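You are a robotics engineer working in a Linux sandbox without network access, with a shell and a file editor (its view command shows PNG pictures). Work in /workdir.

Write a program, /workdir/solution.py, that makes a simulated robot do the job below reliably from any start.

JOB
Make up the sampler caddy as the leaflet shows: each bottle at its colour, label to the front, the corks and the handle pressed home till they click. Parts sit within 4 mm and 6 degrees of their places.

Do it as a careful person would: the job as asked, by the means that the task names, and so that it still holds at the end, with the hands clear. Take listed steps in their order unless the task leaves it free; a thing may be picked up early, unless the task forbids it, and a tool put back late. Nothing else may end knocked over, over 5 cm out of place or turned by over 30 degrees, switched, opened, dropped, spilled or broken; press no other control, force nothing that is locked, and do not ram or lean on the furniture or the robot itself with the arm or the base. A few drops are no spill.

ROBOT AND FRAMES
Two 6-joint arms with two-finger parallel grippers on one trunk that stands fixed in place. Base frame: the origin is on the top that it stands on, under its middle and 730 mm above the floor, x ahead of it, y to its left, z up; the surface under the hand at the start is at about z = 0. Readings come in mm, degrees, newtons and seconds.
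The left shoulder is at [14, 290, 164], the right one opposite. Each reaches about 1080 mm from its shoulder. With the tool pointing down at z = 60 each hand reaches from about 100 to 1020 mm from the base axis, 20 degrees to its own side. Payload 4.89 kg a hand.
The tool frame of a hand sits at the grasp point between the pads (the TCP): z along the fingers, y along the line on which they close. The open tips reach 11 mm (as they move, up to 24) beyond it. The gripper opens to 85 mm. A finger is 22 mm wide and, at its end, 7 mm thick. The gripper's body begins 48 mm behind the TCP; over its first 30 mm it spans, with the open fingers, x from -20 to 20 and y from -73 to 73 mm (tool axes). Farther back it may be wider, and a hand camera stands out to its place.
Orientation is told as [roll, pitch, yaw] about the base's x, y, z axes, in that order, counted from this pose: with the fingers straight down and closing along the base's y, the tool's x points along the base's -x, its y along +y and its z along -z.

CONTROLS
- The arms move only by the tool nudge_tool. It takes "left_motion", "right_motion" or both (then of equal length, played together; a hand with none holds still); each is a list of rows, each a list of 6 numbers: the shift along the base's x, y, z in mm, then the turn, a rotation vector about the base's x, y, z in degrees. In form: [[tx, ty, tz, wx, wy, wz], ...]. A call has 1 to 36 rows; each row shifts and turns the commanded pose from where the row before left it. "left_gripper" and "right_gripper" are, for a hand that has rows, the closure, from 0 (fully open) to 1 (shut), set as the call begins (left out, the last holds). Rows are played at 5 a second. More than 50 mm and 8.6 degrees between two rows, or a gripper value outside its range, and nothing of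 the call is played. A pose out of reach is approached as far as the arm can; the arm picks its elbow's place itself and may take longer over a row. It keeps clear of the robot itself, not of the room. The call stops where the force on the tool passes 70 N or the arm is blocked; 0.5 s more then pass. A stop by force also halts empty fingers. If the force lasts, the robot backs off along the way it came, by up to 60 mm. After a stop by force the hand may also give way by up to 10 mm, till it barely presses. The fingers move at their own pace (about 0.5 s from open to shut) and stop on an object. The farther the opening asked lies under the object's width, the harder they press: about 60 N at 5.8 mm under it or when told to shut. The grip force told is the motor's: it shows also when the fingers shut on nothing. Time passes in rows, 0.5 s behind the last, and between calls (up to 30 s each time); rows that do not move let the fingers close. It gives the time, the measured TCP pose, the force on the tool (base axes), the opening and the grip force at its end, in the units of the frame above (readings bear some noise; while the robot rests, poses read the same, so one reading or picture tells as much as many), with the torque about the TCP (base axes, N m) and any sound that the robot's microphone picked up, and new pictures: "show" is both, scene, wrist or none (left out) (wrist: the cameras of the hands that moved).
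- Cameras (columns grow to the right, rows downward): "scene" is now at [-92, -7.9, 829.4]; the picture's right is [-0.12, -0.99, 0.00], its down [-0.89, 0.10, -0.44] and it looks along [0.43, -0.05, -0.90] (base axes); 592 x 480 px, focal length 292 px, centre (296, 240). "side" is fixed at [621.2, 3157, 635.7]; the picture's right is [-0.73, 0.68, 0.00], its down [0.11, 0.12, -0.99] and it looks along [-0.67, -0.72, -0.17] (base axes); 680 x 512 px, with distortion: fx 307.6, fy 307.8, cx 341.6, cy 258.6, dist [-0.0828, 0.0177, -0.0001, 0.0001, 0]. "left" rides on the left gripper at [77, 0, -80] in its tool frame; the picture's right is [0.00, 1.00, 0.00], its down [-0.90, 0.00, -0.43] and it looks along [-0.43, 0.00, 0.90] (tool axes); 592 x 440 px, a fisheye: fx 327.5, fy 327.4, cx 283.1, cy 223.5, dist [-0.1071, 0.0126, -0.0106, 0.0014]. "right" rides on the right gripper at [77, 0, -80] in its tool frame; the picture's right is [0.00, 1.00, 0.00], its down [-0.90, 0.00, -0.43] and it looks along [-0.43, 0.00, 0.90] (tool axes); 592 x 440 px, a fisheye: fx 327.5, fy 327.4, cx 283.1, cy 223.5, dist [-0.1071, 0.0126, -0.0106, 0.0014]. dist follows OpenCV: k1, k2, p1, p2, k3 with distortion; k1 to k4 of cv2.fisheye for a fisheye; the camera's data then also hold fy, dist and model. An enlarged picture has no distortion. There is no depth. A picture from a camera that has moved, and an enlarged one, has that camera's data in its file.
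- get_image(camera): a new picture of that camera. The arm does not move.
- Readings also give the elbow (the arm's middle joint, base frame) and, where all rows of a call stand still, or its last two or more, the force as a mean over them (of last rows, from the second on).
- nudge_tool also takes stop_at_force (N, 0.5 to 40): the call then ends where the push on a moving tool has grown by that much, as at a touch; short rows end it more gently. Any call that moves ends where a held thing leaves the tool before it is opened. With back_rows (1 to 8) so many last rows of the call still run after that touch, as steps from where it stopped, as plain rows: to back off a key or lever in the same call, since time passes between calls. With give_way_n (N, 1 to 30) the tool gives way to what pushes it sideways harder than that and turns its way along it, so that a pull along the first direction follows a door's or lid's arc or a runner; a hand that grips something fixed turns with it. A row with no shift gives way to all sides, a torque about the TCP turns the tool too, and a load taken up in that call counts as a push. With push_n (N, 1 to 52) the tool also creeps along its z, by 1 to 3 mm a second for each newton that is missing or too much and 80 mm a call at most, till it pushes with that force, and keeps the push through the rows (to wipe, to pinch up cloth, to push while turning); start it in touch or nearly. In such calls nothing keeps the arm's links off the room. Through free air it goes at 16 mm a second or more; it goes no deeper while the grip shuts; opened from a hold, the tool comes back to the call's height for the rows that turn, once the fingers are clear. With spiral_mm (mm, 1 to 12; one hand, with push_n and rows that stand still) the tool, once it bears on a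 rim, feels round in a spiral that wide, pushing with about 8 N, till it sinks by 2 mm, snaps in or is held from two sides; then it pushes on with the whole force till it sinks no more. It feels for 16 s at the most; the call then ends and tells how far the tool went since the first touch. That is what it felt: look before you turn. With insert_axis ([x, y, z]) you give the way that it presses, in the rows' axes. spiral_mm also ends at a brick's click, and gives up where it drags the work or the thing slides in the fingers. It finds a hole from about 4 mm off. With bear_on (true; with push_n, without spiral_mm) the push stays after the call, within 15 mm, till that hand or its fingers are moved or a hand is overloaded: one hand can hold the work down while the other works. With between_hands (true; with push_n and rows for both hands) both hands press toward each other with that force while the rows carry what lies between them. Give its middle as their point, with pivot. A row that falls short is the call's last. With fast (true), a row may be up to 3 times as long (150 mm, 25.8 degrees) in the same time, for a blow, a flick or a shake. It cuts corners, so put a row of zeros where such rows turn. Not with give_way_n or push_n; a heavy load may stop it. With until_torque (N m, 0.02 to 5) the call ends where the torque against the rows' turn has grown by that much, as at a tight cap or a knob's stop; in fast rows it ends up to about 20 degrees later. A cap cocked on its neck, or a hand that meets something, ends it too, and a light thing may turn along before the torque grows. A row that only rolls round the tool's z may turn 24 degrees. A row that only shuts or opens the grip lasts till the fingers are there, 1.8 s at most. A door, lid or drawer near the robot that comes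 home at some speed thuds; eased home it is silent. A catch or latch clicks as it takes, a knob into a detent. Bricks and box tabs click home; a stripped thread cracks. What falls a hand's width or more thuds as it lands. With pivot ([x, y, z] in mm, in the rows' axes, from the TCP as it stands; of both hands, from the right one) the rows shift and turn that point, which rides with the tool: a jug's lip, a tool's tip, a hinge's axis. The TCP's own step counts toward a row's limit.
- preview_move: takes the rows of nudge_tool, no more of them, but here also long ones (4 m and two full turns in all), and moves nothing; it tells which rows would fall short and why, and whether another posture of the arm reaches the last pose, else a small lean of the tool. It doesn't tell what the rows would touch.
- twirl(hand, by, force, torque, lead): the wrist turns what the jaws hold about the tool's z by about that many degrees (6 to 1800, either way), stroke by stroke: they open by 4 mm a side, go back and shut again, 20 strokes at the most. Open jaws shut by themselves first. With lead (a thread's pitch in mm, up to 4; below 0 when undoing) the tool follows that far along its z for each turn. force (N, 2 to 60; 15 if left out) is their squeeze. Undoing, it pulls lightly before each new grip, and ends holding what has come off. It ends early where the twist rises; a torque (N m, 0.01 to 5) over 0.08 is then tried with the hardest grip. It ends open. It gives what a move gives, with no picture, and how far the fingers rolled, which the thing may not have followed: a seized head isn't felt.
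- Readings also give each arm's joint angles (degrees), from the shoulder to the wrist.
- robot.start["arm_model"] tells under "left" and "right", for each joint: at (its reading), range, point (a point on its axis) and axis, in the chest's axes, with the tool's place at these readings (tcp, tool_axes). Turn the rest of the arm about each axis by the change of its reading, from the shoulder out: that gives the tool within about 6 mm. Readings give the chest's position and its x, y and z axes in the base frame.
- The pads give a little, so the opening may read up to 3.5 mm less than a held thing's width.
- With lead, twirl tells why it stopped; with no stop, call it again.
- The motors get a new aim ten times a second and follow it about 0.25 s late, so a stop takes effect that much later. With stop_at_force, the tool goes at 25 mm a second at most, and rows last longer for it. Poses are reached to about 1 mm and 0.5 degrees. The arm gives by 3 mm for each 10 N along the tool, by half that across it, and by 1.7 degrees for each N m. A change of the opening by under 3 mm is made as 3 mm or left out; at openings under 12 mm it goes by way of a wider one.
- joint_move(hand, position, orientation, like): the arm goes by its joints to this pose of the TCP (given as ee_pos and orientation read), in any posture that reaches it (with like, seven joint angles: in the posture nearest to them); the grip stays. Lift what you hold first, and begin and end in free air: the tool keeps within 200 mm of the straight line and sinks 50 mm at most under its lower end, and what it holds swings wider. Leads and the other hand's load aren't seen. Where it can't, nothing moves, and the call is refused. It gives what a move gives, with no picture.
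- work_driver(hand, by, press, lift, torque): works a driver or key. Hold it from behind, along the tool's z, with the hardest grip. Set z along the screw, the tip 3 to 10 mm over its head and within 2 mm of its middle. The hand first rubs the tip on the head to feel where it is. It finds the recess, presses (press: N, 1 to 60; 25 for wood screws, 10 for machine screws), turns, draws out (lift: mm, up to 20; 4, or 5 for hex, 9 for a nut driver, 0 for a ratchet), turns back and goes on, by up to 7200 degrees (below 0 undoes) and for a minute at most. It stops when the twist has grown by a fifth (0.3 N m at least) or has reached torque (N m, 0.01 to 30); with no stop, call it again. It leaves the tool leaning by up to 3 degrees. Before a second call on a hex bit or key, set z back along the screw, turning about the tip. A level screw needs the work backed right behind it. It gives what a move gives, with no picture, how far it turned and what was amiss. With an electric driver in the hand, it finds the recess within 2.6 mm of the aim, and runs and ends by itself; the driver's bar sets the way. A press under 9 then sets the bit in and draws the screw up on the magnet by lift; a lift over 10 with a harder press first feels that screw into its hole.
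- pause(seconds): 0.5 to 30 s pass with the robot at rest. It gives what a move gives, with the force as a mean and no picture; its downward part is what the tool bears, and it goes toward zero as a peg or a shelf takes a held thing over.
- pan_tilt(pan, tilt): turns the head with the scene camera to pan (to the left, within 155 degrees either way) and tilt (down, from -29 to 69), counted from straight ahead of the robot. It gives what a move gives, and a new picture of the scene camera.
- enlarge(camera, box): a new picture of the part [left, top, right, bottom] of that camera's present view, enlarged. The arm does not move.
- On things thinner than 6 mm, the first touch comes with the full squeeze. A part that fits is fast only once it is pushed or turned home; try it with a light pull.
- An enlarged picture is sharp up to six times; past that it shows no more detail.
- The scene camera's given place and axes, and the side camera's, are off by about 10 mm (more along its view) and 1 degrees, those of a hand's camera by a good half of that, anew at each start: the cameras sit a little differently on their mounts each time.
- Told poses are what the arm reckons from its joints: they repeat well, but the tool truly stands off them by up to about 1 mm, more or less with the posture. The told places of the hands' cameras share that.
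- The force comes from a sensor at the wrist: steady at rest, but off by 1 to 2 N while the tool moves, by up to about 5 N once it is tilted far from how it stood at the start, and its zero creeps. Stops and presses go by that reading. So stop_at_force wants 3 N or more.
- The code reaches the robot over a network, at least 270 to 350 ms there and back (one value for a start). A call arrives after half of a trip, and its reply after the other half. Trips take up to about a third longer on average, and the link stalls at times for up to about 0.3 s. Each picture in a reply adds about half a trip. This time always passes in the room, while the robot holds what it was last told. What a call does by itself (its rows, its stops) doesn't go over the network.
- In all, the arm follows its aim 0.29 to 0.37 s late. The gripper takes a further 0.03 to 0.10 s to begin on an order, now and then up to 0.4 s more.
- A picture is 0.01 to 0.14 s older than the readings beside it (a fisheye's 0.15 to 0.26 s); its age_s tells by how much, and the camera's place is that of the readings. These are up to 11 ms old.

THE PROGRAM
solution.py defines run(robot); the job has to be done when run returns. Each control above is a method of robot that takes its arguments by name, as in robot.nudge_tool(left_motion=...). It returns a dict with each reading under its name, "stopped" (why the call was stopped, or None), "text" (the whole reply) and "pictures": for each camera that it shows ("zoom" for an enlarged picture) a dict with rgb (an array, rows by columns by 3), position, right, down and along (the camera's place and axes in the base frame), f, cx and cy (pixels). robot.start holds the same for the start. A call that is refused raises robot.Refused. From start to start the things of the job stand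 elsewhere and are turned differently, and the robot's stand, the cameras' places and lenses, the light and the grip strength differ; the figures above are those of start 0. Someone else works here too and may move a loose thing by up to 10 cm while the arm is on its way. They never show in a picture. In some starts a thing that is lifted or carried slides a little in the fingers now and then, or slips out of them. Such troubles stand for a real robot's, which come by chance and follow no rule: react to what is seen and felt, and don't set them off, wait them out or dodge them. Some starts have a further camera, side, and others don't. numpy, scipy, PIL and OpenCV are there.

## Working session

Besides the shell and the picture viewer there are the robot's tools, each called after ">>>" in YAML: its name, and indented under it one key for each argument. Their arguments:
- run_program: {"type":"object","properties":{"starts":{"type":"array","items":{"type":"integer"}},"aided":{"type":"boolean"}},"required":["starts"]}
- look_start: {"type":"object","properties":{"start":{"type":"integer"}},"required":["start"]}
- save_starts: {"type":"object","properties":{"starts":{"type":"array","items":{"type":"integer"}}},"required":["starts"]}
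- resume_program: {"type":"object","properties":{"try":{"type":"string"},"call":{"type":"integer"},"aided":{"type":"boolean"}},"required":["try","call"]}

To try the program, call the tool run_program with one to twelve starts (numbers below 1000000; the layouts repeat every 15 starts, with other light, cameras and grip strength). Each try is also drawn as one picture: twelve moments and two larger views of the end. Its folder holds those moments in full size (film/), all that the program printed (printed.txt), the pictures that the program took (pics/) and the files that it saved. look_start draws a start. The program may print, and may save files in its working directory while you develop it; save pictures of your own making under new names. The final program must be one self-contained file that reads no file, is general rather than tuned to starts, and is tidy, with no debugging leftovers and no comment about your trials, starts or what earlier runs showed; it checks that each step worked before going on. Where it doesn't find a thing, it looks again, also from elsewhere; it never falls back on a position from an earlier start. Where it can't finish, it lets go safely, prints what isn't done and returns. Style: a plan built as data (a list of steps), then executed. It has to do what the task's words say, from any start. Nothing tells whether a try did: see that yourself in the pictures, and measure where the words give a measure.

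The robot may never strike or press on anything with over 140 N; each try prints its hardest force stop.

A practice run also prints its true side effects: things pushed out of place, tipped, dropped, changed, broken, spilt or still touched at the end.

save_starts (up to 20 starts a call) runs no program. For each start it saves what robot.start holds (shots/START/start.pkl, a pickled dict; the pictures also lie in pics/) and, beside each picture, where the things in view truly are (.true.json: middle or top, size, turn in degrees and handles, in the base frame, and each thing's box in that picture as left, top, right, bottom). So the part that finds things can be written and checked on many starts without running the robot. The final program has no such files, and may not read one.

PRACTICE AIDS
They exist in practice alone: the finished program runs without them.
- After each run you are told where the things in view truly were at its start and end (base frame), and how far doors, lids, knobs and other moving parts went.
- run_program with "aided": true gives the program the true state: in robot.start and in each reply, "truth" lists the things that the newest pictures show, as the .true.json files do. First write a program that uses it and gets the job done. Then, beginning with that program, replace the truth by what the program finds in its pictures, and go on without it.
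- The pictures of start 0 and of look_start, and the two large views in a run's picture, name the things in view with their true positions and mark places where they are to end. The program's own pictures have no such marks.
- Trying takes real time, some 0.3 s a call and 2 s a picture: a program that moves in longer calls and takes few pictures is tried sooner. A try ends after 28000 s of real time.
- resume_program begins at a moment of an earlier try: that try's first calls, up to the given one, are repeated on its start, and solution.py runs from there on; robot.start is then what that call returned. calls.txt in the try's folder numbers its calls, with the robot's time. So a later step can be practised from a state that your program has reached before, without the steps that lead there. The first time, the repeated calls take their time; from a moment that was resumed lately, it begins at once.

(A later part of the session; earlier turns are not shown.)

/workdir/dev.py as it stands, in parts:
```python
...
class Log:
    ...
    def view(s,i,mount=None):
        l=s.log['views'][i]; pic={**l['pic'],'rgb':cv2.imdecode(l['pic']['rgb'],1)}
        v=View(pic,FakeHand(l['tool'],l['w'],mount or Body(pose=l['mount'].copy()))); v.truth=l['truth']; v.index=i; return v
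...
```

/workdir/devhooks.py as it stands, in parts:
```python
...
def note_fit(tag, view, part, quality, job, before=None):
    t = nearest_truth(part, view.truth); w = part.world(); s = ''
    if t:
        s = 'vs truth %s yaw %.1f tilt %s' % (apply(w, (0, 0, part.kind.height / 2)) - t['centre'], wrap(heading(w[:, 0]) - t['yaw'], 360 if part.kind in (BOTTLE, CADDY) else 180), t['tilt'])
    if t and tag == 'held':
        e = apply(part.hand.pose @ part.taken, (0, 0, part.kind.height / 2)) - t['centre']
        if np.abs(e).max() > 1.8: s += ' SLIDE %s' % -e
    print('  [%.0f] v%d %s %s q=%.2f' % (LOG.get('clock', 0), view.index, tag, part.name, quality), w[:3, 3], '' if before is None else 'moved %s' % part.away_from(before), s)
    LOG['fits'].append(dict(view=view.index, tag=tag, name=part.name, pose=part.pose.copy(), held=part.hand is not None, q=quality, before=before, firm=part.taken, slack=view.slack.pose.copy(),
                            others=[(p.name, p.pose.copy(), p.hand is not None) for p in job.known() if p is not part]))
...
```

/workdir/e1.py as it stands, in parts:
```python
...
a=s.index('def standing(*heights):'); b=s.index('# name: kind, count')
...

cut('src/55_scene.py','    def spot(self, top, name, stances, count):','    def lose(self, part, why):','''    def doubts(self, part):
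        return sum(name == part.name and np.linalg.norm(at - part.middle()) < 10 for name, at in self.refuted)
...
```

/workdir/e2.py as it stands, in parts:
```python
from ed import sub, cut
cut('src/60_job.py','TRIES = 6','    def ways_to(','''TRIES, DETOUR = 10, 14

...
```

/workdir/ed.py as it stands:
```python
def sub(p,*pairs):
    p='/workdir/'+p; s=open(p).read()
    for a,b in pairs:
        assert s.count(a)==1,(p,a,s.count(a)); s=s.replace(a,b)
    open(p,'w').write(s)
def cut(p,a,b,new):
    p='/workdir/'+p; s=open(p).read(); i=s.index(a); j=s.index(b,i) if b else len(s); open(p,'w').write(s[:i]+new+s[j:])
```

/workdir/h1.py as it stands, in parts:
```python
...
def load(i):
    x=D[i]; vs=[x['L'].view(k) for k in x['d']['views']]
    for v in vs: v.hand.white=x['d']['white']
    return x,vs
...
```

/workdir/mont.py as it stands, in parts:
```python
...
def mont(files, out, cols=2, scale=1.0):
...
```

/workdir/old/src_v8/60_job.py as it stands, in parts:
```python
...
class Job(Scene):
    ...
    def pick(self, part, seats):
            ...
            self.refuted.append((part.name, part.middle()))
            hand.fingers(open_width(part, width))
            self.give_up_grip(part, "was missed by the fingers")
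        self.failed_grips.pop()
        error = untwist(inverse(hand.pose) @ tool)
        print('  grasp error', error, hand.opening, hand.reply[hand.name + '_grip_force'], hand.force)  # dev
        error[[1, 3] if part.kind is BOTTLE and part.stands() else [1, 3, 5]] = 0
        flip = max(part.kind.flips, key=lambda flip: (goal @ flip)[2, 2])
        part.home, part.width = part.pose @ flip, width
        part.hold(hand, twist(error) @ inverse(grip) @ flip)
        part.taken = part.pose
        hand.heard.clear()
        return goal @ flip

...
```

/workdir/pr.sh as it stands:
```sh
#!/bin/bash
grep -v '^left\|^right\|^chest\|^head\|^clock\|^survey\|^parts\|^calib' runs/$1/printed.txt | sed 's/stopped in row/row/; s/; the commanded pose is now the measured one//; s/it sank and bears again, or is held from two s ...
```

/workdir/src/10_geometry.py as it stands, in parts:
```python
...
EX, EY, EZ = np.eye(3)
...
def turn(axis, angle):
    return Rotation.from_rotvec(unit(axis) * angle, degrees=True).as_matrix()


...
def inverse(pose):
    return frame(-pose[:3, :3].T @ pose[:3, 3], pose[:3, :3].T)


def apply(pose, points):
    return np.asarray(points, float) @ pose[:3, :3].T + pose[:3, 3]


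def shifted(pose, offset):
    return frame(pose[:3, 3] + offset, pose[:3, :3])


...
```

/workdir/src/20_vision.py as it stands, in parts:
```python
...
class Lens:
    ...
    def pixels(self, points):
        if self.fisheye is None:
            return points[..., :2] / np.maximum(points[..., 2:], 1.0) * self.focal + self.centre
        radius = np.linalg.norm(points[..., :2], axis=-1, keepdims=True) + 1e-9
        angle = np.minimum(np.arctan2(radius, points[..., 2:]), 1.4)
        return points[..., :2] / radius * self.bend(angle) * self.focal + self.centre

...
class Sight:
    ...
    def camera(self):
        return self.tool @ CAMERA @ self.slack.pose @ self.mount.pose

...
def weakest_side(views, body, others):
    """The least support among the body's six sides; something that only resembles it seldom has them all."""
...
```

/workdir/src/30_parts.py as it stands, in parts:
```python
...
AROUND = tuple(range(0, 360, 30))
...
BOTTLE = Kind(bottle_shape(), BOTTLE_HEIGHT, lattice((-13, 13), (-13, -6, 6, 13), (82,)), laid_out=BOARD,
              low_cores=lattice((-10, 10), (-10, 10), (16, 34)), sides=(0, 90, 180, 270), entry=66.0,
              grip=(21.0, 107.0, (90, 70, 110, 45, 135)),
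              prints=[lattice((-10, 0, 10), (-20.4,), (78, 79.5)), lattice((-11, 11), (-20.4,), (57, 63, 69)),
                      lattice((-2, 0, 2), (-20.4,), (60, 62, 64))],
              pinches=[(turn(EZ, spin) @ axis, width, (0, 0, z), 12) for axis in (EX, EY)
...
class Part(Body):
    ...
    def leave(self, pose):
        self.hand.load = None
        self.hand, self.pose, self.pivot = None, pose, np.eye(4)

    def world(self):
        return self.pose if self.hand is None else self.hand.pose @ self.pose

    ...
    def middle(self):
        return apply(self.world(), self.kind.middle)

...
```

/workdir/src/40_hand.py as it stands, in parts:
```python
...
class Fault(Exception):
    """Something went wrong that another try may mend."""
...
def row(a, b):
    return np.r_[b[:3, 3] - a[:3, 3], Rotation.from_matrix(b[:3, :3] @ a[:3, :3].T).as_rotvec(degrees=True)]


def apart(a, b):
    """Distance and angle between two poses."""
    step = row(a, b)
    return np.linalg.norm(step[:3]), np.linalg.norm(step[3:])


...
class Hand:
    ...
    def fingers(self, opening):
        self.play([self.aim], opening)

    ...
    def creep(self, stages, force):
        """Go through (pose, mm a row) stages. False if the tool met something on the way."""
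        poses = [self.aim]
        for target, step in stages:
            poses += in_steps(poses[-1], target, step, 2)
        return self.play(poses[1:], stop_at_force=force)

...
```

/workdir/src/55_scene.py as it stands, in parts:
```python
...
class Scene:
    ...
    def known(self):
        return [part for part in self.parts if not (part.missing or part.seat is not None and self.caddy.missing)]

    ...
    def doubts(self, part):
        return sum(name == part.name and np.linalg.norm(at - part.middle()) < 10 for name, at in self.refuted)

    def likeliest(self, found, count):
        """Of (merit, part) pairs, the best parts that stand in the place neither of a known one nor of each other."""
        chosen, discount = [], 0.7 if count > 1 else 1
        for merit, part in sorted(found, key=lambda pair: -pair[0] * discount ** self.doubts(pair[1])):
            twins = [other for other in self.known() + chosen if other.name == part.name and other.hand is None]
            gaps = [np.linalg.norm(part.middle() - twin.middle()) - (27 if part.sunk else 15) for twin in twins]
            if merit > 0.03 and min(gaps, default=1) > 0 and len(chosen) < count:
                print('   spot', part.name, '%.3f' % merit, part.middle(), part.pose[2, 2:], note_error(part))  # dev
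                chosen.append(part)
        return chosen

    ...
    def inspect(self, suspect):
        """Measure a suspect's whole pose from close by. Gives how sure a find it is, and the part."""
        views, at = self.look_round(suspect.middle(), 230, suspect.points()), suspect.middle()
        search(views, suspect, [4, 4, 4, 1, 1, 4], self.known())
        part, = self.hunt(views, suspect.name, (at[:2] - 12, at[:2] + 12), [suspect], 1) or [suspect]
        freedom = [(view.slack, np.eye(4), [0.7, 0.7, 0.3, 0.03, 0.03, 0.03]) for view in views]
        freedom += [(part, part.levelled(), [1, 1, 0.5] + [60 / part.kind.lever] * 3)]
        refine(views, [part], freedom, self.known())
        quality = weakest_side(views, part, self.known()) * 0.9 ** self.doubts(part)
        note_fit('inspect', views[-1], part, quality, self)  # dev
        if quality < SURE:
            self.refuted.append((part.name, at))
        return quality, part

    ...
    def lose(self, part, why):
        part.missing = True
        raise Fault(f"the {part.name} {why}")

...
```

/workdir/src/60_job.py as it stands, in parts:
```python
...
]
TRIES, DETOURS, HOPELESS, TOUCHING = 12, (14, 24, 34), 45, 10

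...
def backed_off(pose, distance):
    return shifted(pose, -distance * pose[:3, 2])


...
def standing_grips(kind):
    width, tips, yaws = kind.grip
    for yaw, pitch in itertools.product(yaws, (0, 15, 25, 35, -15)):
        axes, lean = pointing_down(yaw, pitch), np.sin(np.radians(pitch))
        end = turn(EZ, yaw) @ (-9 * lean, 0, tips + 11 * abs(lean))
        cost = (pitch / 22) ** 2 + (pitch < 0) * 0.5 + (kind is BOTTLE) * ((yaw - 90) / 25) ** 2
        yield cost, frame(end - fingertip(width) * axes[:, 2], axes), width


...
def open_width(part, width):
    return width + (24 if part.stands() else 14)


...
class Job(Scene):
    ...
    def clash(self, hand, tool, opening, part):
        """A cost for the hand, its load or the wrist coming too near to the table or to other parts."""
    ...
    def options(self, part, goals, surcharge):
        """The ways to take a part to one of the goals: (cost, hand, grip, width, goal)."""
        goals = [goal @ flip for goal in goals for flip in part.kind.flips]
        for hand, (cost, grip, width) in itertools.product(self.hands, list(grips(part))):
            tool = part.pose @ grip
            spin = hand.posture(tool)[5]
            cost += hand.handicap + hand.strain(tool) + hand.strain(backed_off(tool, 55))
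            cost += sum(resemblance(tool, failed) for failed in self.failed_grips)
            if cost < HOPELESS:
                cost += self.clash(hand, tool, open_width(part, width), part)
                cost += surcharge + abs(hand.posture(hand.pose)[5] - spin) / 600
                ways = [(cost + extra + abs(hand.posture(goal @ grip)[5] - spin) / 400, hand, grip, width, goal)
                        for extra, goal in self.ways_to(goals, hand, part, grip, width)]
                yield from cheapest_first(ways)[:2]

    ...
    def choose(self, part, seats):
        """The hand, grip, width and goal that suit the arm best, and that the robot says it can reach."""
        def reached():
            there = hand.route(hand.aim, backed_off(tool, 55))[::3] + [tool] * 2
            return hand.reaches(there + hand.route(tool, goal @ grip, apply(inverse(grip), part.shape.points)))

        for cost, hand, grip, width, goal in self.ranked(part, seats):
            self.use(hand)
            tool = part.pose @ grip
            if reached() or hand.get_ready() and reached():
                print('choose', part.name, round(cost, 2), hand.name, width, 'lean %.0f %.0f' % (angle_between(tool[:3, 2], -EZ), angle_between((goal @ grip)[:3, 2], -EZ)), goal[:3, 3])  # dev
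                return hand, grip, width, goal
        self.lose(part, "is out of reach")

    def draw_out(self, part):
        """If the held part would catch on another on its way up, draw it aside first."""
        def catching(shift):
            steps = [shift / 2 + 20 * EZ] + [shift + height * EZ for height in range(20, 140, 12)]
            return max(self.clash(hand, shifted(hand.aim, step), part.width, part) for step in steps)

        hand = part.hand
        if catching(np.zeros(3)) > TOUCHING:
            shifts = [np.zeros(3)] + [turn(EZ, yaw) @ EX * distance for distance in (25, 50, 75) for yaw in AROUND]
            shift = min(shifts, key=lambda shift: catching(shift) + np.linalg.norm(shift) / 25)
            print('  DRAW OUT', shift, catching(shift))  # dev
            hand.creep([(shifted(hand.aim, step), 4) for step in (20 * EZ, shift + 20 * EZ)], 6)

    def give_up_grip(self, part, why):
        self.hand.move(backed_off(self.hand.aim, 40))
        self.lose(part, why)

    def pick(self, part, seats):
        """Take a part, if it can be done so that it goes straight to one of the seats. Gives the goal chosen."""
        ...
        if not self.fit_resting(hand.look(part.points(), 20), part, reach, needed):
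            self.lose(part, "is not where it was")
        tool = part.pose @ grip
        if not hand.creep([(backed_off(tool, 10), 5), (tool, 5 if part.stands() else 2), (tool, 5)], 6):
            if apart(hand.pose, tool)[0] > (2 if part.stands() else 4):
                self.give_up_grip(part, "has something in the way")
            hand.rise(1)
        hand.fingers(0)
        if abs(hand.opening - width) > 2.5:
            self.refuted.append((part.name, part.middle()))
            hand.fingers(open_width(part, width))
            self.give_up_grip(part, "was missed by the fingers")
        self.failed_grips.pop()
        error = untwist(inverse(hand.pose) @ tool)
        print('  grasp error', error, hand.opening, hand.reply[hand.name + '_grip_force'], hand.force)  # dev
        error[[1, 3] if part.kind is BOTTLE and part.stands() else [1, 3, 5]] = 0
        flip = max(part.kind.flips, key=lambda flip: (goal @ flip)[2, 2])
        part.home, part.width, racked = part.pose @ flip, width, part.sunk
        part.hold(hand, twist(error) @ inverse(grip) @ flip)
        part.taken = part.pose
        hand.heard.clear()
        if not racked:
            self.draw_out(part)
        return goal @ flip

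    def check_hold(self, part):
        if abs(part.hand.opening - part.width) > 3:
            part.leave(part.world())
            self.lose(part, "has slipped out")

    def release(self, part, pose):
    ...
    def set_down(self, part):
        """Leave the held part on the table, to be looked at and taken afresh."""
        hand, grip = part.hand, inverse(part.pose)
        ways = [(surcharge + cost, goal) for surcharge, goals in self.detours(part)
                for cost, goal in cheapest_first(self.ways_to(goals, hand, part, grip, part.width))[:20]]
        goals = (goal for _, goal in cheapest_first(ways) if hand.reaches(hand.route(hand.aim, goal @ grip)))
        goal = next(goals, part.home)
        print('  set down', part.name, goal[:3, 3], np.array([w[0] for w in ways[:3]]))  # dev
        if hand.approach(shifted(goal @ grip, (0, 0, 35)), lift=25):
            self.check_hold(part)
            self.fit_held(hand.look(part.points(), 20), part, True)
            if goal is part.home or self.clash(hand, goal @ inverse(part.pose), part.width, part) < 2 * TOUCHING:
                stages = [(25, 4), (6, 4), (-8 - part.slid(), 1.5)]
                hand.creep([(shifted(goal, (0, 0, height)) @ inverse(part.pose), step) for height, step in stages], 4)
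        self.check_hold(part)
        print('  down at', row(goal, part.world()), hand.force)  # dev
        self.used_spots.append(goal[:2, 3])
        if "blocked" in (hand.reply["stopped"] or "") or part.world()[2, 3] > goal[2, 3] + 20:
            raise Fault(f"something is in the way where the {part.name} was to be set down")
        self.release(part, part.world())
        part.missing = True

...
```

```bash
cd /workdir && F='s/  */ /g; s/row [0-9, ]*(/(/; s/hand would fall short//; s/; the commanded pose is now the measured one//; s/vs truth/vt/'; sed -n '198,200p;220,221p' runs/029_start157/full.txt | sed "$F" | cut -c1-200; python3 - <<'E'
import pickle
L=pickle.load(open('/workdir/runs/029_start157/log.pkl','rb'))
print([(c['clock'],c['right_width'],c['right_wrist_force']) for c in L['calls'] if c['right_grip_force']>5][:4])
E
echo 156; sed -n '27,53p' runs/029_start156/full.txt | grep 'inspect\|NEW' | sed "$F" | cut -c1-130; for s in 153 158; do echo $s; n=$(grep -n 'NEW PLACE caddy handle' runs/029_start$s/full.txt | head -1 | cut -d: -f1); sed -n "$((n-14)),$((n+1))p" runs/029_start$s/full.txt | grep -v '   spot\|  fits\|PREVIEW' | tail -8 | sed "$F" | cut -c1-170; done
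```

```text
mount [ 0.05 5.91 0.52 -0.38 0.26 0.33] [0.92 0.89 0.82 0.94]
 [1012] v108 rest lemon bottle q=0.84 [256.54 223.62 25.99] moved [-0.4 0.08 -0. -0. -0. -0.51] vt [0.14 0.08 0.75] yaw 174.9 tilt 68
fit the bottle at -71 mm: the lemon bottle was missed by the fingers
 [1285] v139 rest lemon bottle q=0.94 [253.94 222.11 26.39] moved [ 2.68 0.43 -0.03 -0. 0. -1.98] vt [-1.68 0.68 0.79] yaw -0.7 tilt 68
fit the bottle at -71 mm: the lemon bottle was missed by the fingers
[(1018.7, 43.6, [-1.3, 0.6, -0.1]), (1291.8, 43.2, [-1.2, 1.1, 0.2])]
156
 NEW PLACE caddy divider [390.0, -138.0, 24.0] -56.0 tilt 90
 [158] v20 inspect divider q=0.25 [66.26 67.22 9.38] vt [-295.88 212.41 -11.01] yaw -72.0 tilt 90
 [189] v23 inspect divider q=0.33 [ 202.84 -314.68 42.36] vt [-21.32 63.29 6.93] yaw 0.3 tilt 0
 [207] v26 inspect divider q=0.20 [ 268.08 -289. 35.85] vt [-11.89 74.73 3.25] yaw 5.8 tilt 0
 [226] v29 inspect divider q=0.25 [ 195.54 -293.21 44.27] vt [-28.8 85.21 9.5 ] yaw -5.8 tilt 0
 [289] v39 inspect divider q=0.36 [ 274.69 -284.8 47.21] vt [10.92 72.19 33.3 ] yaw 89.6 tilt 0
 [335] v42 inspect divider q=0.75 [365.37 527.23 45.56] vt [ 3.45 672.45 21.9 ] yaw -19.1 tilt 90
153
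 [3782] v457 inspect divider q=0.16 [ 99.17 508.44 -0.87] vt [-262.34 490.58 -9.03] yaw 19.6 tilt 0
 [3831] v460 inspect divider q=0.93 [ 488.38 -327.19 7.45] vt [ 0.33 0.75 -0.55] yaw -0.3 tilt 0
choose divider 34.32 left 5.0 lean 25 25 [355.53 -76.53 8.01]
 [3850] v461 rest divider q=1.00 [ 488.74 -327.89 7.46] moved [ 0.78 0.12 0.01 -0. 0. 0.32] vt [ 0.68 0.05 -0.54] yaw 0.0 tilt 0
 grasp error [-0.22 -0.04 0.23 0.04 -0.16 0.08] 4.8 59.8 [0.6 0.5 1.6]
 NEW PLACE neck yoke [413.0, -328.0, 19.0] -75.0 tilt 0
 NEW PLACE caddy handle [450.0, -214.0, 22.0] 99.0 tilt 96
158
 [634] v63 rest divider q=0.81 [ 413.05 -285.95 10.78] moved [-0.36 0.34 0.01 -0. -0. -0.1 ] vt [-0.22 1.11 0.11] yaw 49.2 tilt 90
 grasp error [ 0.41 -0.13 1.39 -0.16 -0.18 -0.27] 57.9 52.8 [ 1.9 -1. -1. ]
 DRAW OUT [-43.3 -25. 0. ] 0.0
 [646] left at [ 369. -331.4 48.9] off [-16.2 -9.7 0.2 -0. 0. -0.1] f [ 2.6 -1. -0.9] w 57.9 {}
fit the divider at 0 mm: the divider has to be set down and taken afresh
 set down divider [291. 160. 24.] [24. 24. 24.]
 NEW PLACE caddy divider [320.0, 160.0, 57.0] 90.0 tilt 90
 NEW PLACE caddy handle [395.0, -187.0, 89.0] -41.0 tilt 100
```

```bash
cd /workdir && cat > e9.py <<'E'
from ed import *
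sub('src/55_scene.py',
('if other.name == part.name and other.hand is None]','if other.kind is part.kind and other.hand is None]'),
('''        quality = weakest_side(views, part, self.known()) * 0.9 ** self.doubts(part)
''','''        judge = borne_out if part.kind is BOTTLE else weakest_side  # a bottle's clear neck may hardly show
        quality = judge(views, part, self.known()) * 0.9 ** self.doubts(part)
'''))
sub('src/60_job.py',
('TRIES, DETOURS, HOPELESS, TOUCHING = 12,','TRIES, DETOURS, HOPELESS, TOUCHING = 15,'),
('itertools.product(yaws, (0, 15, 25, 35, -15))','itertools.product(yaws, (0, 15, 25, 35, 50, -15))'),
('cost = (pitch / 22) ** 2 + (pitch < 0) * 0.5 + (kind','cost = (pitch / 22) ** 2 + (pitch < 0) * 0.5 + (pitch > 35) * 6 + (kind'),
('part.width, part) < 2 * TOUCHING:','part.width, part) < HOPELESS:'),
('''        part.home, part.width, racked = part.pose @ flip, width, part.sunk
''','''        part.home, part.width = part.pose @ flip, width
'''),
('''        if not racked:
            self.draw_out(part)
''','''        self.draw_out(part)
'''),
('''                cost += self.clash(hand, tool, open_width(part, width), part)
''','''                way_in = [shifted(backed_off(tool, 55), 35 * EZ), backed_off(tool, 55), tool]
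                cost += max(self.clash(hand, pose, open_width(part, width), part) for pose in way_in)
            if cost < 2 * HOPELESS:
'''),
('''        if abs(hand.opening - width) > 2.5:
''','''        if not -2.5 < hand.opening - width < max(2.5, 0.12 * width):
'''),
('''        if abs(part.hand.opening - part.width) > 3:
            part.leave(part.world())
            self.lose(part, "has slipped out")
''','''        hand = part.hand
        if hand.opening < part.width - 3:
            hand.fingers(0)
            if hand.opening < 2:
                part.leave(part.world())
                self.lose(part, "has slipped out")
            part.width = hand.opening
            raise Fault(f"the {part.name} has turned in the fingers")
'''),
('''        self.lose(part, "is out of reach")
''','''        self.refuted.append((part.name, part.middle()))
        self.lose(part, "is out of reach")
'''))
cut('src/60_job.py','    def draw_out','    def give_up_grip','''    def draw_out(self, part):
        """If the held part would catch on another on its way up, draw it aside first."""
        def way_out(shift):
            steps = [20 * EZ, shift / 2 + 20 * EZ] + [shift + height * EZ for height in range(20, 140, 12)]
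            return [shifted(hand.aim, step) for step in steps]

        def catching(way):
            return max(self.clash(hand, pose, part.width, part) for pose in way[1:]) + apart(way[0], way[2])[0] / 25

        hand = part.hand
        if catching(way_out(0 * EX)) > TOUCHING:
            shifts = [0 * EX] + [turn(EZ, yaw) @ EX * distance for distance in (25, 50, 75) for yaw in AROUND]
            ways = sorted(map(way_out, shifts), key=catching)
            way = next(filter(hand.reaches, ways), ways[0])
            print('  DRAW OUT', row(way[0], way[2])[:2], catching(way))  # dev
            hand.creep([(pose, 4) for pose in way[:4]], 6)

''')
E
python3 e9.py; cat > p1.py <<'E'
from dev import *
L=Log('029_start156'); ims=[]
for i in range(13,18):
    v=L.view(i); im=cv2.cvtColor(v.rgb,cv2.COLOR_RGB2BGR); c=v.lens.pixels(apply(inverse(v.camera()),(390,-138,24))).astype(int)
    im=cv2.copyMakeBorder(im,80,80,80,80,0)[c[1]:c[1]+160,c[0]:c[0]+160]; ims.append(cv2.resize(im,(280,280)))
mont(ims,'tmp/a.png',5,1)
E
python3 p1.py
```

```text
(no output)
```

View /workdir/tmp/a.png

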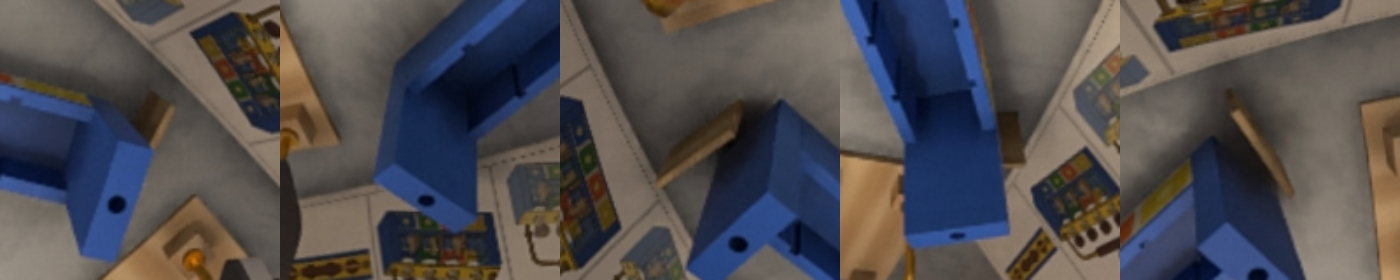

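```bash
cd /workdir && ls && wc -l src/*.py old/final_v7.py && cat build.py
```

```text
__pycache__
bs.py
build.py
c1.py
c2.py
c3.py
dev.py
devhooks.py
dr.py
e1.py
e2.py
e3.py
e9.py
ed.py
ev.sh
f1.py
f2.py
f3.py
f4.py
f5.py
g1.py
g2.py
g3.py
g4.py
g5.py
g6.py
h1.py
h2.py
h3.py
h4.py
h5.py
h6.py
h7.py
hs.py
k1.py
k2.py
k3.py
k4.py
k5.py
k6.py
kit.py
l1.py
m1.py
m10.py
m11.py
m12.py
m2.py
m3.py
m4.py
m5.py
m6.py
m7.py
m8.py
m9.py
mont.py
n1.py
n2.py
n3.py
old
p1.py
p2.py
p3.py
p4.py
p5.py
p6.py
p7.py
p8.py
pf.sh
pics
plot.py
pr.sh
runs
shots
solution.py
src
start0
sv.py
t.py
t1.py
t2.py
t3.py
tmp
un.py
x_drop.py
x_fumble.py
x_fumble2.py
x_nodrop.py
x_quiet.py
x_resume.py
   185 src/10_geometry.py
   247 src/20_vision.py
   226 src/30_parts.py
   282 src/40_hand.py
   170 src/50_find.py
    90 src/52_hunt.py
   345 src/55_scene.py
   428 src/60_job.py
  1879 old/final_v7.py
  3852 total
import glob,sys
final='final' in sys.argv
text=''.join(open(f).read() for f in sorted(glob.glob('/workdir/src/*.py')))
if final: text=''.join(l for l in text.splitlines(True) if not l.rstrip().endswith('# dev'))
else: text+=open('/workdir/devhooks.py').read()+''.join(open(f).read() for f in sys.argv[1:])
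open('/workdir/solution.py','w').write(text); compile(text,'solution.py','exec'); print(len(text.splitlines()),'lines')
```

```bash
cd /workdir && cat src/10_geometry.py src/20_vision.py
```

```text
"""Makes up the sampler caddy: dividers, bottles, yoke, corks and handle, in the leaflet's order (see PLAN).

The parts are found and measured by fitting edge models to the pictures of the hands' cameras. Each is looked at
before it is taken, in the fingers and in its seat; one that has moved or slipped out is searched for and taken again.
"""
import contextlib
import itertools
from dataclasses import dataclass

import cv2
import numpy as np
from scipy.spatial.transform import Rotation

# ---------------------------------------------------------------- geometry (mm, degrees)

EX, EY, EZ = np.eye(3)
DOWN = np.diag([-1.0, 1.0, -1.0])


def unit(v):
    v = np.asarray(v, float)
    return v / np.maximum(np.linalg.norm(v, axis=-1, keepdims=True), 1e-9)


def wrap(angle, period=360.0):
    return (angle + period / 2) % period - period / 2


def turn(axis, angle):
    return Rotation.from_rotvec(unit(axis) * angle, degrees=True).as_matrix()


def frame(position=(0, 0, 0), axes=None):
    pose = np.eye(4)
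    pose[:3, 3] = position
    if axes is not None:
        pose[:3, :3] = axes
    return pose


def upright(x, y, z, yaw=0.0):
    return frame((x, y, z), turn(EZ, yaw))


def on_table(pose):
    return upright(*pose[:2, 3], 0, heading(pose[:3, 0]))


def twist(step):
    return frame(step[:3], Rotation.from_rotvec(step[3:], degrees=True).as_matrix())


def untwist(pose):
    return np.r_[pose[:3, 3], Rotation.from_matrix(pose[:3, :3]).as_rotvec(degrees=True)]


def inverse(pose):
    return frame(-pose[:3, :3].T @ pose[:3, 3], pose[:3, :3].T)


def apply(pose, points):
    return np.asarray(points, float) @ pose[:3, :3].T + pose[:3, 3]


def shifted(pose, offset):
    return frame(pose[:3, 3] + offset, pose[:3, :3])


def heading(vector):
    return np.degrees(np.arctan2(vector[1], vector[0]))


def angle_between(a, b):
    return np.degrees(np.arccos(np.clip(unit(a) @ unit(b), -1, 1)))


def pointing_down(yaw, pitch=0.0):
    """Tool axes; at yaw 0 the hand camera is on the robot's side, at pitch 25 it looks straight down."""
    return turn(EZ, yaw) @ turn(EY, pitch) @ DOWN


class Shape:
    """A part as short pieces of visible edge, and the solids that hide edges."""

    def __init__(self, spacing, shortest=np.inf, fringe=0.4):
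        self.spacing, self.shortest, self.fringe = spacing, shortest, fringe
        self.points, self.spans = np.zeros((0, 3)), np.zeros((0, 3))
        self.radii, self.facing, self.corners = np.zeros(0), np.zeros((0, 3)), np.zeros((0, 3))
        self.boxes, self.rods = [], []

    def pieces(self, length):
        return max(int(round(length / self.spacing)), 1 + 2 * (length > 2 * self.shortest))

    def add(self, points, spans, radius=0.0, facing=(0, 0, 0), corner=(0, 0, 0)):
        self.points = np.vstack([self.points, points])
        self.spans = np.vstack([self.spans, np.broadcast_to(spans, points.shape)])
        self.facing = np.vstack([self.facing, np.broadcast_to(facing, points.shape)])
        self.corners = np.vstack([self.corners, np.broadcast_to(corner, points.shape)])
        self.radii = np.r_[self.radii, np.full(len(points), radius)]

    def line(self, a, b, **options):
        a, b = np.array(a, float), np.array(b, float)
        n = self.pieces(np.linalg.norm(b - a))
        self.add(a + np.outer((np.arange(n) + 0.5) / n, b - a), (b - a) / n * 0.4, **options)

    def path(self, corners, closed=False, **options):
        for a, b in zip(corners, corners[1:] + (corners[:1] if closed else [])):
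            self.line(a, b, **options)

    def ring(self, centre, radius, axis=EZ, count=20):
        u = unit(np.cross(axis, EY if abs(axis[1]) < 0.9 else EX))
        v = np.cross(axis, u)
        a = np.arange(count)[:, None] * 2 * np.pi / count
        self.add(np.add(centre, radius * (np.cos(a) * u + np.sin(a) * v)),
                 (np.cos(a) * v - np.sin(a) * u) * radius * 0.1)

    def rod(self, a, b, radius, solid=True):
        """A cylinder: its two outlines follow the eye."""
        self.line(a, b, radius=radius)
        self.line(a, b, radius=-radius)
        if solid:
            self.rods.append((np.array(a, float), np.array(b, float), radius))

    def solid(self, a, b):
        self.boxes.append((np.minimum(a, b).astype(float), np.maximum(a, b).astype(float)))

    def box(self, low, high, radius, above=-np.inf):
        """The rounded edges of a box, but for those that lie wholly under a height."""
        middle, half = np.add(low, high) / 2, np.subtract(high, low) / 2 - radius
        for k, signs in itertools.product(range(3), itertools.product((-1, 1), repeat=2)):
            corner, along = np.insert(signs, k, 0), np.eye(3)[k] * half
            if middle[2] + corner[2] * half[2] > above:
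                self.line(middle + corner * half - along, middle + corner * half + along,
                          radius=radius, corner=unit(corner))

    def outline(self, eye):
        """The edge points as seen from eye; those of round things lie where the line of sight grazes them."""
        side = unit(np.cross(self.spans, self.points - eye))
        lean = (side * self.corners).sum(1, keepdims=True)
        rounded = np.where(np.abs(lean) > 0.7, side * np.sign(lean), self.corners)
        return self.points + np.where(self.corners.any(1, keepdims=True), rounded, side) * self.radii[:, None]

    def hides(self, eye, points, margin=-0.35):
        """Which points lie behind this shape's solids, grown by margin."""
        rays = points - eye
        rays = np.where(np.abs(rays) < 1e-9, 1e-9, rays)
        hidden = np.zeros(len(points), bool)
        for low, high in self.boxes:
            a, b = (low - margin - eye) / rays, (high + margin - eye) / rays
            enter, leave = np.minimum(a, b).max(1), np.maximum(a, b).min(1)
            hidden |= (enter < leave) & (enter < 1) & (leave > 0)
        for start, end, radius in self.rods:
            axis, length = unit(end - start), np.linalg.norm(end - start)
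            along, height = rays @ axis + 1e-9, (eye - start) @ axis
            across, offset = rays - np.outer(along, axis), eye - start - height * axis
            square = (across ** 2).sum(1) + 1e-9
            middle = -(across @ offset) / square
            gap = middle ** 2 - (offset @ offset - (radius + margin) ** 2) / square
            half = np.sqrt(np.maximum(gap, 0))
            a, b = (-margin - height) / along, (length + margin - height) / along
            enter = np.maximum(middle - half, np.minimum(a, b))
            leave = np.minimum(middle + half, np.maximum(a, b))
            hidden |= (gap > 0) & (enter < leave) & (enter < 1) & (leave > 0)
        return hidden

    def distance(self, points):
        """How far each point is from this shape's boxes."""
        gaps = [np.linalg.norm(np.maximum(0, np.maximum(low - points, points - high)), axis=1)
                for low, high in self.boxes]
        return np.min(gaps, axis=0)


class Body:
    """Anything with a pose; that of a held part counts from its hand's tool frame. Fits turn it about pivot."""

    def __init__(self, shape=None, pose=None):
        self.shape, self.hand, self.pivot = shape, None, np.eye(4)
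        self.sunk, self.blank = 0.0, False
        self.pose = np.eye(4) if pose is None else pose

    def step(self, by):
        self.pose = twist(untwist(self.pose @ self.pivot @ twist(by) @ inverse(self.pivot)))

    def away_from(self, pose):
        return untwist(inverse(pose @ self.pivot) @ self.pose @ self.pivot)

# ---------------------------------------------------------------- pictures and model fitting

CAMERA_LEAN, GRAIN = 25.46, (0.008, 0.04)
CAMERA = frame((77.0, 0.0, -80.0), turn(EY, -CAMERA_LEAN) @ turn(EZ, 90))


def fingertip(opening):
    """How far the finger tips reach beyond the TCP at this opening."""
    return float(np.interp(opening, [0, 20, 30, 42, 55, 70, 85], [24.0, 23.8, 23.0, 21.6, 19.4, 15.8, 11.0]))


def gripper_shape(opening):
    shape, tip = Shape(1), fingertip(opening)
    for side in (-1, 1):
        inner = side * opening / 2
        shape.solid((-11.5, inner, tip - 38), (11.5, inner + side * 8, tip))
        shape.solid((-9, inner + side * 7, tip - 45), (9, inner + side * 15, tip - 8))
        shape.solid((-18, inner + side * 2, -70), (18, inner + side * 31, tip - 34))
    shape.solid((-20, -40, -110), (20, 40, -48))
    return shape


class Lens:
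    """Maps between pixels and the camera's frame, for the fisheye and for enlarged pictures."""

    def __init__(self, picture):
        self.size = np.array(picture["rgb"].shape[1::-1])
        self.focal = np.array([picture["f"], picture.get("fy", picture["f"])])
        self.centre = np.array([picture["cx"], picture["cy"]])
        self.fisheye = picture["dist"] if picture.get("model") == "fisheye" else None

    def bend(self, angle):
        return angle * np.polyval(np.r_[self.fisheye[::-1], 1], angle ** 2)

    def pixels(self, points):
        if self.fisheye is None:
            return points[..., :2] / np.maximum(points[..., 2:], 1.0) * self.focal + self.centre
        radius = np.linalg.norm(points[..., :2], axis=-1, keepdims=True) + 1e-9
        angle = np.minimum(np.arctan2(radius, points[..., 2:]), 1.4)
        return points[..., :2] / radius * self.bend(angle) * self.focal + self.centre

    def inside(self, pixels, border=3):
        good = ((pixels > border) & (pixels < self.size - 1 - border)).all(-1)
        if self.fisheye is not None:
            good &= np.linalg.norm(pixels - self.centre, axis=-1) < 300
        return good


class Sight:
    """What a hand's camera sees from a pose of the tool. slack takes up the arm's own error in that posture."""

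    def __init__(self, hand, tool, lens):
        self.hand, self.mount, self.slack = hand, hand.mount, Body()
        self.tool, self.lens, self.gripper = tool, lens, gripper_shape(hand.opening)

    def camera(self):
        return self.tool @ CAMERA @ self.slack.pose @ self.mount.pose

    def place(self, body):
        """The body's pose in the camera's frame."""
        return inverse(self.camera() if body.hand is None else CAMERA @ self.mount.pose) @ body.pose

    def clear(self, points, others=(), own=None):
        """Which points (camera frame) are in the picture and hidden by nothing."""
        mount = CAMERA @ self.mount.pose
        good = self.lens.inside(self.lens.pixels(points)) & (points[:, 2] > 20)
        good &= ~self.gripper.hides(mount[:3, 3], apply(mount, points), 0.5)
        for other in others:
            if other is not own:
                back = inverse(self.place(other))
                good[good] = ~other.shape.hides(back[:3, 3], apply(back, points[good]), other.shape.fringe)
        return good

    def visible(self, body, others):
        """The body's edge points, and which of them can be seen."""
        shape, place = body.shape, self.place(body)
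        eye = inverse(place)[:3, 3]
        points = shape.outline(eye)
        seen = ~shape.hides(eye, points) & (points[:, 2] >= body.sunk) & self.clear(apply(place, points), others, body)
        seen &= ~shape.facing.any(1) | ((unit(eye - points) * shape.facing).sum(1) > 0.12) & (not body.blank)
        return points, seen & (np.linalg.norm(np.cross(unit(eye - points), unit(shape.spans)), axis=1) > 0.15)


class View(Sight):
    """A picture that a hand's camera has taken."""

    def __init__(self, picture, hand):
        super().__init__(hand, hand.pose, Lens(picture))
        self.rgb = picture["rgb"]
        self.log = cv2.GaussianBlur(np.log(self.rgb.astype(np.float32) + 25), (0, 0), 0.7)

    def sample(self, image, pixels):
        flat = pixels.reshape(-1, pixels.shape[-2], 2).astype(np.float32)
        values = cv2.remap(image, flat[..., 0], flat[..., 1], cv2.INTER_LINEAR, borderMode=cv2.BORDER_REPLICATE)
        return values.reshape(pixels.shape[:-1] + image.shape[2:])


class Edges:
    """The visible edges of one body in one view, with the picture's contrast across each of them."""

    def __init__(self, view, body, others, reach):
        self.view, self.body = view, body
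        shape, place = body.shape, view.place(body)
        points, seen = view.visible(body, others)
        self.index, self.points = np.flatnonzero(seen), points[seen]
        self.count = len(self.index)
        if not self.count:
            return
        local = apply(place, self.points)
        self.pixels = view.lens.pixels(local)
        span = view.lens.pixels(apply(place, self.points + shape.spans[seen])) - self.pixels
        self.normals = unit(span[:, ::-1] * [1, -1])
        slope = [((view.lens.pixels(local + 0.1 * e) - self.pixels) * self.normals).sum(1) * 10 for e in np.eye(3)]
        self.slope, self.local = np.column_stack(slope), local
        self.scale = np.linalg.norm(self.slope, axis=1)
        self.reach = int(np.clip(np.ceil(reach * np.median(self.scale)), 4, 110))
        across = np.arange(-self.reach - 1, self.reach + 2)
        grid = (self.pixels[:, None, None] + np.linspace(-1, 1, 7)[None, :, None, None] * span[:, None, None]
                + across[None, None, :, None] * self.normals[:, None, None])
        profile = view.sample(view.log, grid).mean(1)
        self.contrast = np.linalg.norm(profile[:, 2:] - profile[:, :-2], axis=2) / 2
        self.find_peaks()

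    def find_peaks(self):
        left, middle, right = self.contrast[:, :-2], self.contrast[:, 1:-1], self.contrast[:, 2:]
        floor = np.clip(2.2 * np.percentile(self.contrast, 30), *GRAIN)
        peak = (middle >= left) & (middle > right) & (middle > floor)
        fine = 0.5 * (left - right) / np.minimum(left - 2 * middle + right, -1e-9)
        self.offsets = np.arange(1 - self.reach, self.reach) + np.clip(fine, -0.5, 0.5)
        self.strength = np.where(peak, middle / (middle + 3 * floor), 0)

    def jacobian(self, block):
        """Pixels across each edge for each mm and degree of a block's pose; None if they don't follow it."""
        view = self.view
        if block is self.body:
            slope = self.slope @ (view.place(block) @ block.pivot)[:3, :3]
            return np.c_[slope, np.radians(np.cross(apply(inverse(block.pivot), self.points), slope))]
        if block is view.mount or (block is view.slack and self.body.hand is None):
            return -np.c_[self.slope, np.radians(np.cross(self.local, self.slope))]
        return None

    def match(self, expected, spread):
        """Each edge's likeliest place near the expected offset, and how far it is to be trusted."""
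        sigma = np.maximum(spread * self.scale, 0.7)[:, None]
        weights = self.strength * np.exp(-0.5 * ((self.offsets - expected[:, None]) / sigma) ** 2)
        rows, best = np.arange(self.count), weights.argmax(1)
        return self.offsets[rows, best], weights[rows, best]

    def shown(self, tolerance, faint=0.0, clear=0.4):
        """From 0 to 1, how clearly the picture has each edge within tolerance (mm) of its place."""
        near = np.abs(self.offsets) < np.maximum(tolerance * self.scale, 1.0)[:, None]
        return np.interp((self.strength * near).max(1), (faint, clear), (0, 1))

    def score_table(self, spread):
        sigma = max(spread * np.median(self.scale), 0.8)
        table, width = np.zeros_like(self.strength), int(2.5 * sigma)
        padded = np.pad(self.strength, ((0, 0), (width, width)))
        for k in range(2 * width + 1):
            table = np.maximum(table, padded[:, k:k + table.shape[1]] * np.exp(-0.5 * ((k - width) / sigma) ** 2))
        return np.pad(table, ((0, 0), (1, 1)))


def edges_of(views, bodies, others, reach):
    found = [Edges(view, body, list(bodies) + list(others), reach) for view in views for body in bodies]
    return [edges for edges in found if edges.count]


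def search(views, body, ranges, others=(), spread=0.8):
    """Move the body to where its edges match best, within ranges (mm and degrees, its own axes)."""
    ranges = np.array(ranges, float)
    lever = np.abs(apply(inverse(body.pivot), body.shape.points)).max()
    found = edges_of(views, [body], others, ranges[:3].max() * 1.2 + np.radians(ranges[3:].max()) * lever + 2)
    if not found:
        return
    random, best = np.random.default_rng(0), np.zeros((1, 6))
    for share, width, count in ((1, 2, 6000), (0.25, 1.4, 3000), (0.08, 1, 2000)):
        steps = best[random.integers(len(best), size=count)] + random.uniform(-1, 1, (count, 6)) * ranges * share
        steps = np.clip(np.vstack([best, steps]), -ranges, ranges)
        scores = np.zeros(len(steps))
        for edges in found:
            table = edges.score_table(spread * width)
            column = np.rint(steps @ edges.jacobian(body).T).astype(int) + edges.reach
            scores += table[np.arange(edges.count), np.clip(column, 0, 2 * edges.reach)].sum(1)
        best = steps[np.argsort(-scores)[:20]]
    body.step(best[0])


def refine(views, bodies, freedom, others=(), spreads=(1.2, 0.6, 0.3, 0.2)):
    """Least squares on matched edges. freedom: (body or mount, expected pose, its standard deviations)."""
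    prior = np.concatenate([1 / np.square(sigma) for _, _, sigma in freedom])
    for spread in spreads:
        found = edges_of(views, bodies, others, 3 * spread + 1)
        slopes = []
        for edges in found:
            parts = [edges.jacobian(block) for block, _, _ in freedom]
            slopes.append(np.hstack([np.zeros((edges.count, 6)) if part is None else part for part in parts]))
        away = np.concatenate([block.away_from(expected) for block, expected, _ in freedom])
        step = np.zeros(len(prior))
        for _ in range(6):
            normal, pull = np.diag(prior), -prior * away
            for edges, slope in zip(found, slopes):
                offsets, weights = edges.match(slope @ step, spread)
                weights = weights / (0.6 ** 2 + (0.25 * edges.scale) ** 2)
                normal += slope.T @ (slope * weights[:, None])
                pull += slope.T @ (weights * offsets)
            step = np.linalg.solve(normal, pull)
        for k, (block, _, _) in enumerate(freedom):
            block.step(step[6 * k:6 * k + 6])


def align(view, body, others):
    """Set the slack of a view by a camera that is not yet measured, so that the picture fits the body's pose."""
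    expected, camera = body.pose, view.camera()
    search([view], body, [20, 20, 14, 1, 1, 6], others, 2)
    search([view], body, [6, 6, 6, 1, 1, 2], others, 1)
    refine([view], [body], [(body, body.pose, [3, 3, 3, 1, 1, 1])], others, (2, 1, 0.5))
    view.slack.pose, body.pose = inverse(camera) @ expected @ inverse(body.pose) @ camera, expected


def support(views, body, others=(), axes=(), tolerance=0.5):
    """The share of the body's visible edges that the pictures show where they should be.

    With axes (0 to 5: shifts, then turns), it is the least share among the edges that pin down each of them.
    """
    hits, weights = [np.zeros(1)], [np.full((1, len(axes) + 1), 1e-6)]
    for edges in edges_of(views, [body], others, 4):
        hits.append(edges.shown(tolerance))
        weights.append(np.c_[np.ones(edges.count), edges.jacobian(body)[:, list(axes)] ** 2])
    hits, weights = np.concatenate(hits), np.vstack(weights)
    return float((hits @ weights / weights.sum(0)).min() * min(len(hits) / 8, 1))


def weakest_side(views, body, others):
    """The least support among the body's six sides; something that only resembles it seldom has them all."""
    found = edges_of(views, [body], others, 4)
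    if not found:
        return 0.0
    points = np.vstack([edges.points for edges in found])
    hits = np.concatenate([edges.shown(0.7, 0.27, 0.48) for edges in found])
    outward = (2 * points - points.max(0) - points.min(0)) / (np.ptp(points, axis=0) + 1e-6)
    sides = np.square(np.maximum(np.c_[outward, -outward], 0))
    return float(((hits @ sides + 0.3) / (sides.sum(0) + 1)).min())


def borne_out(views, body, others, tolerance=1.0):
    return (support(views, body, others, (), tolerance) + weakest_side(views, body, others)) / 2
```

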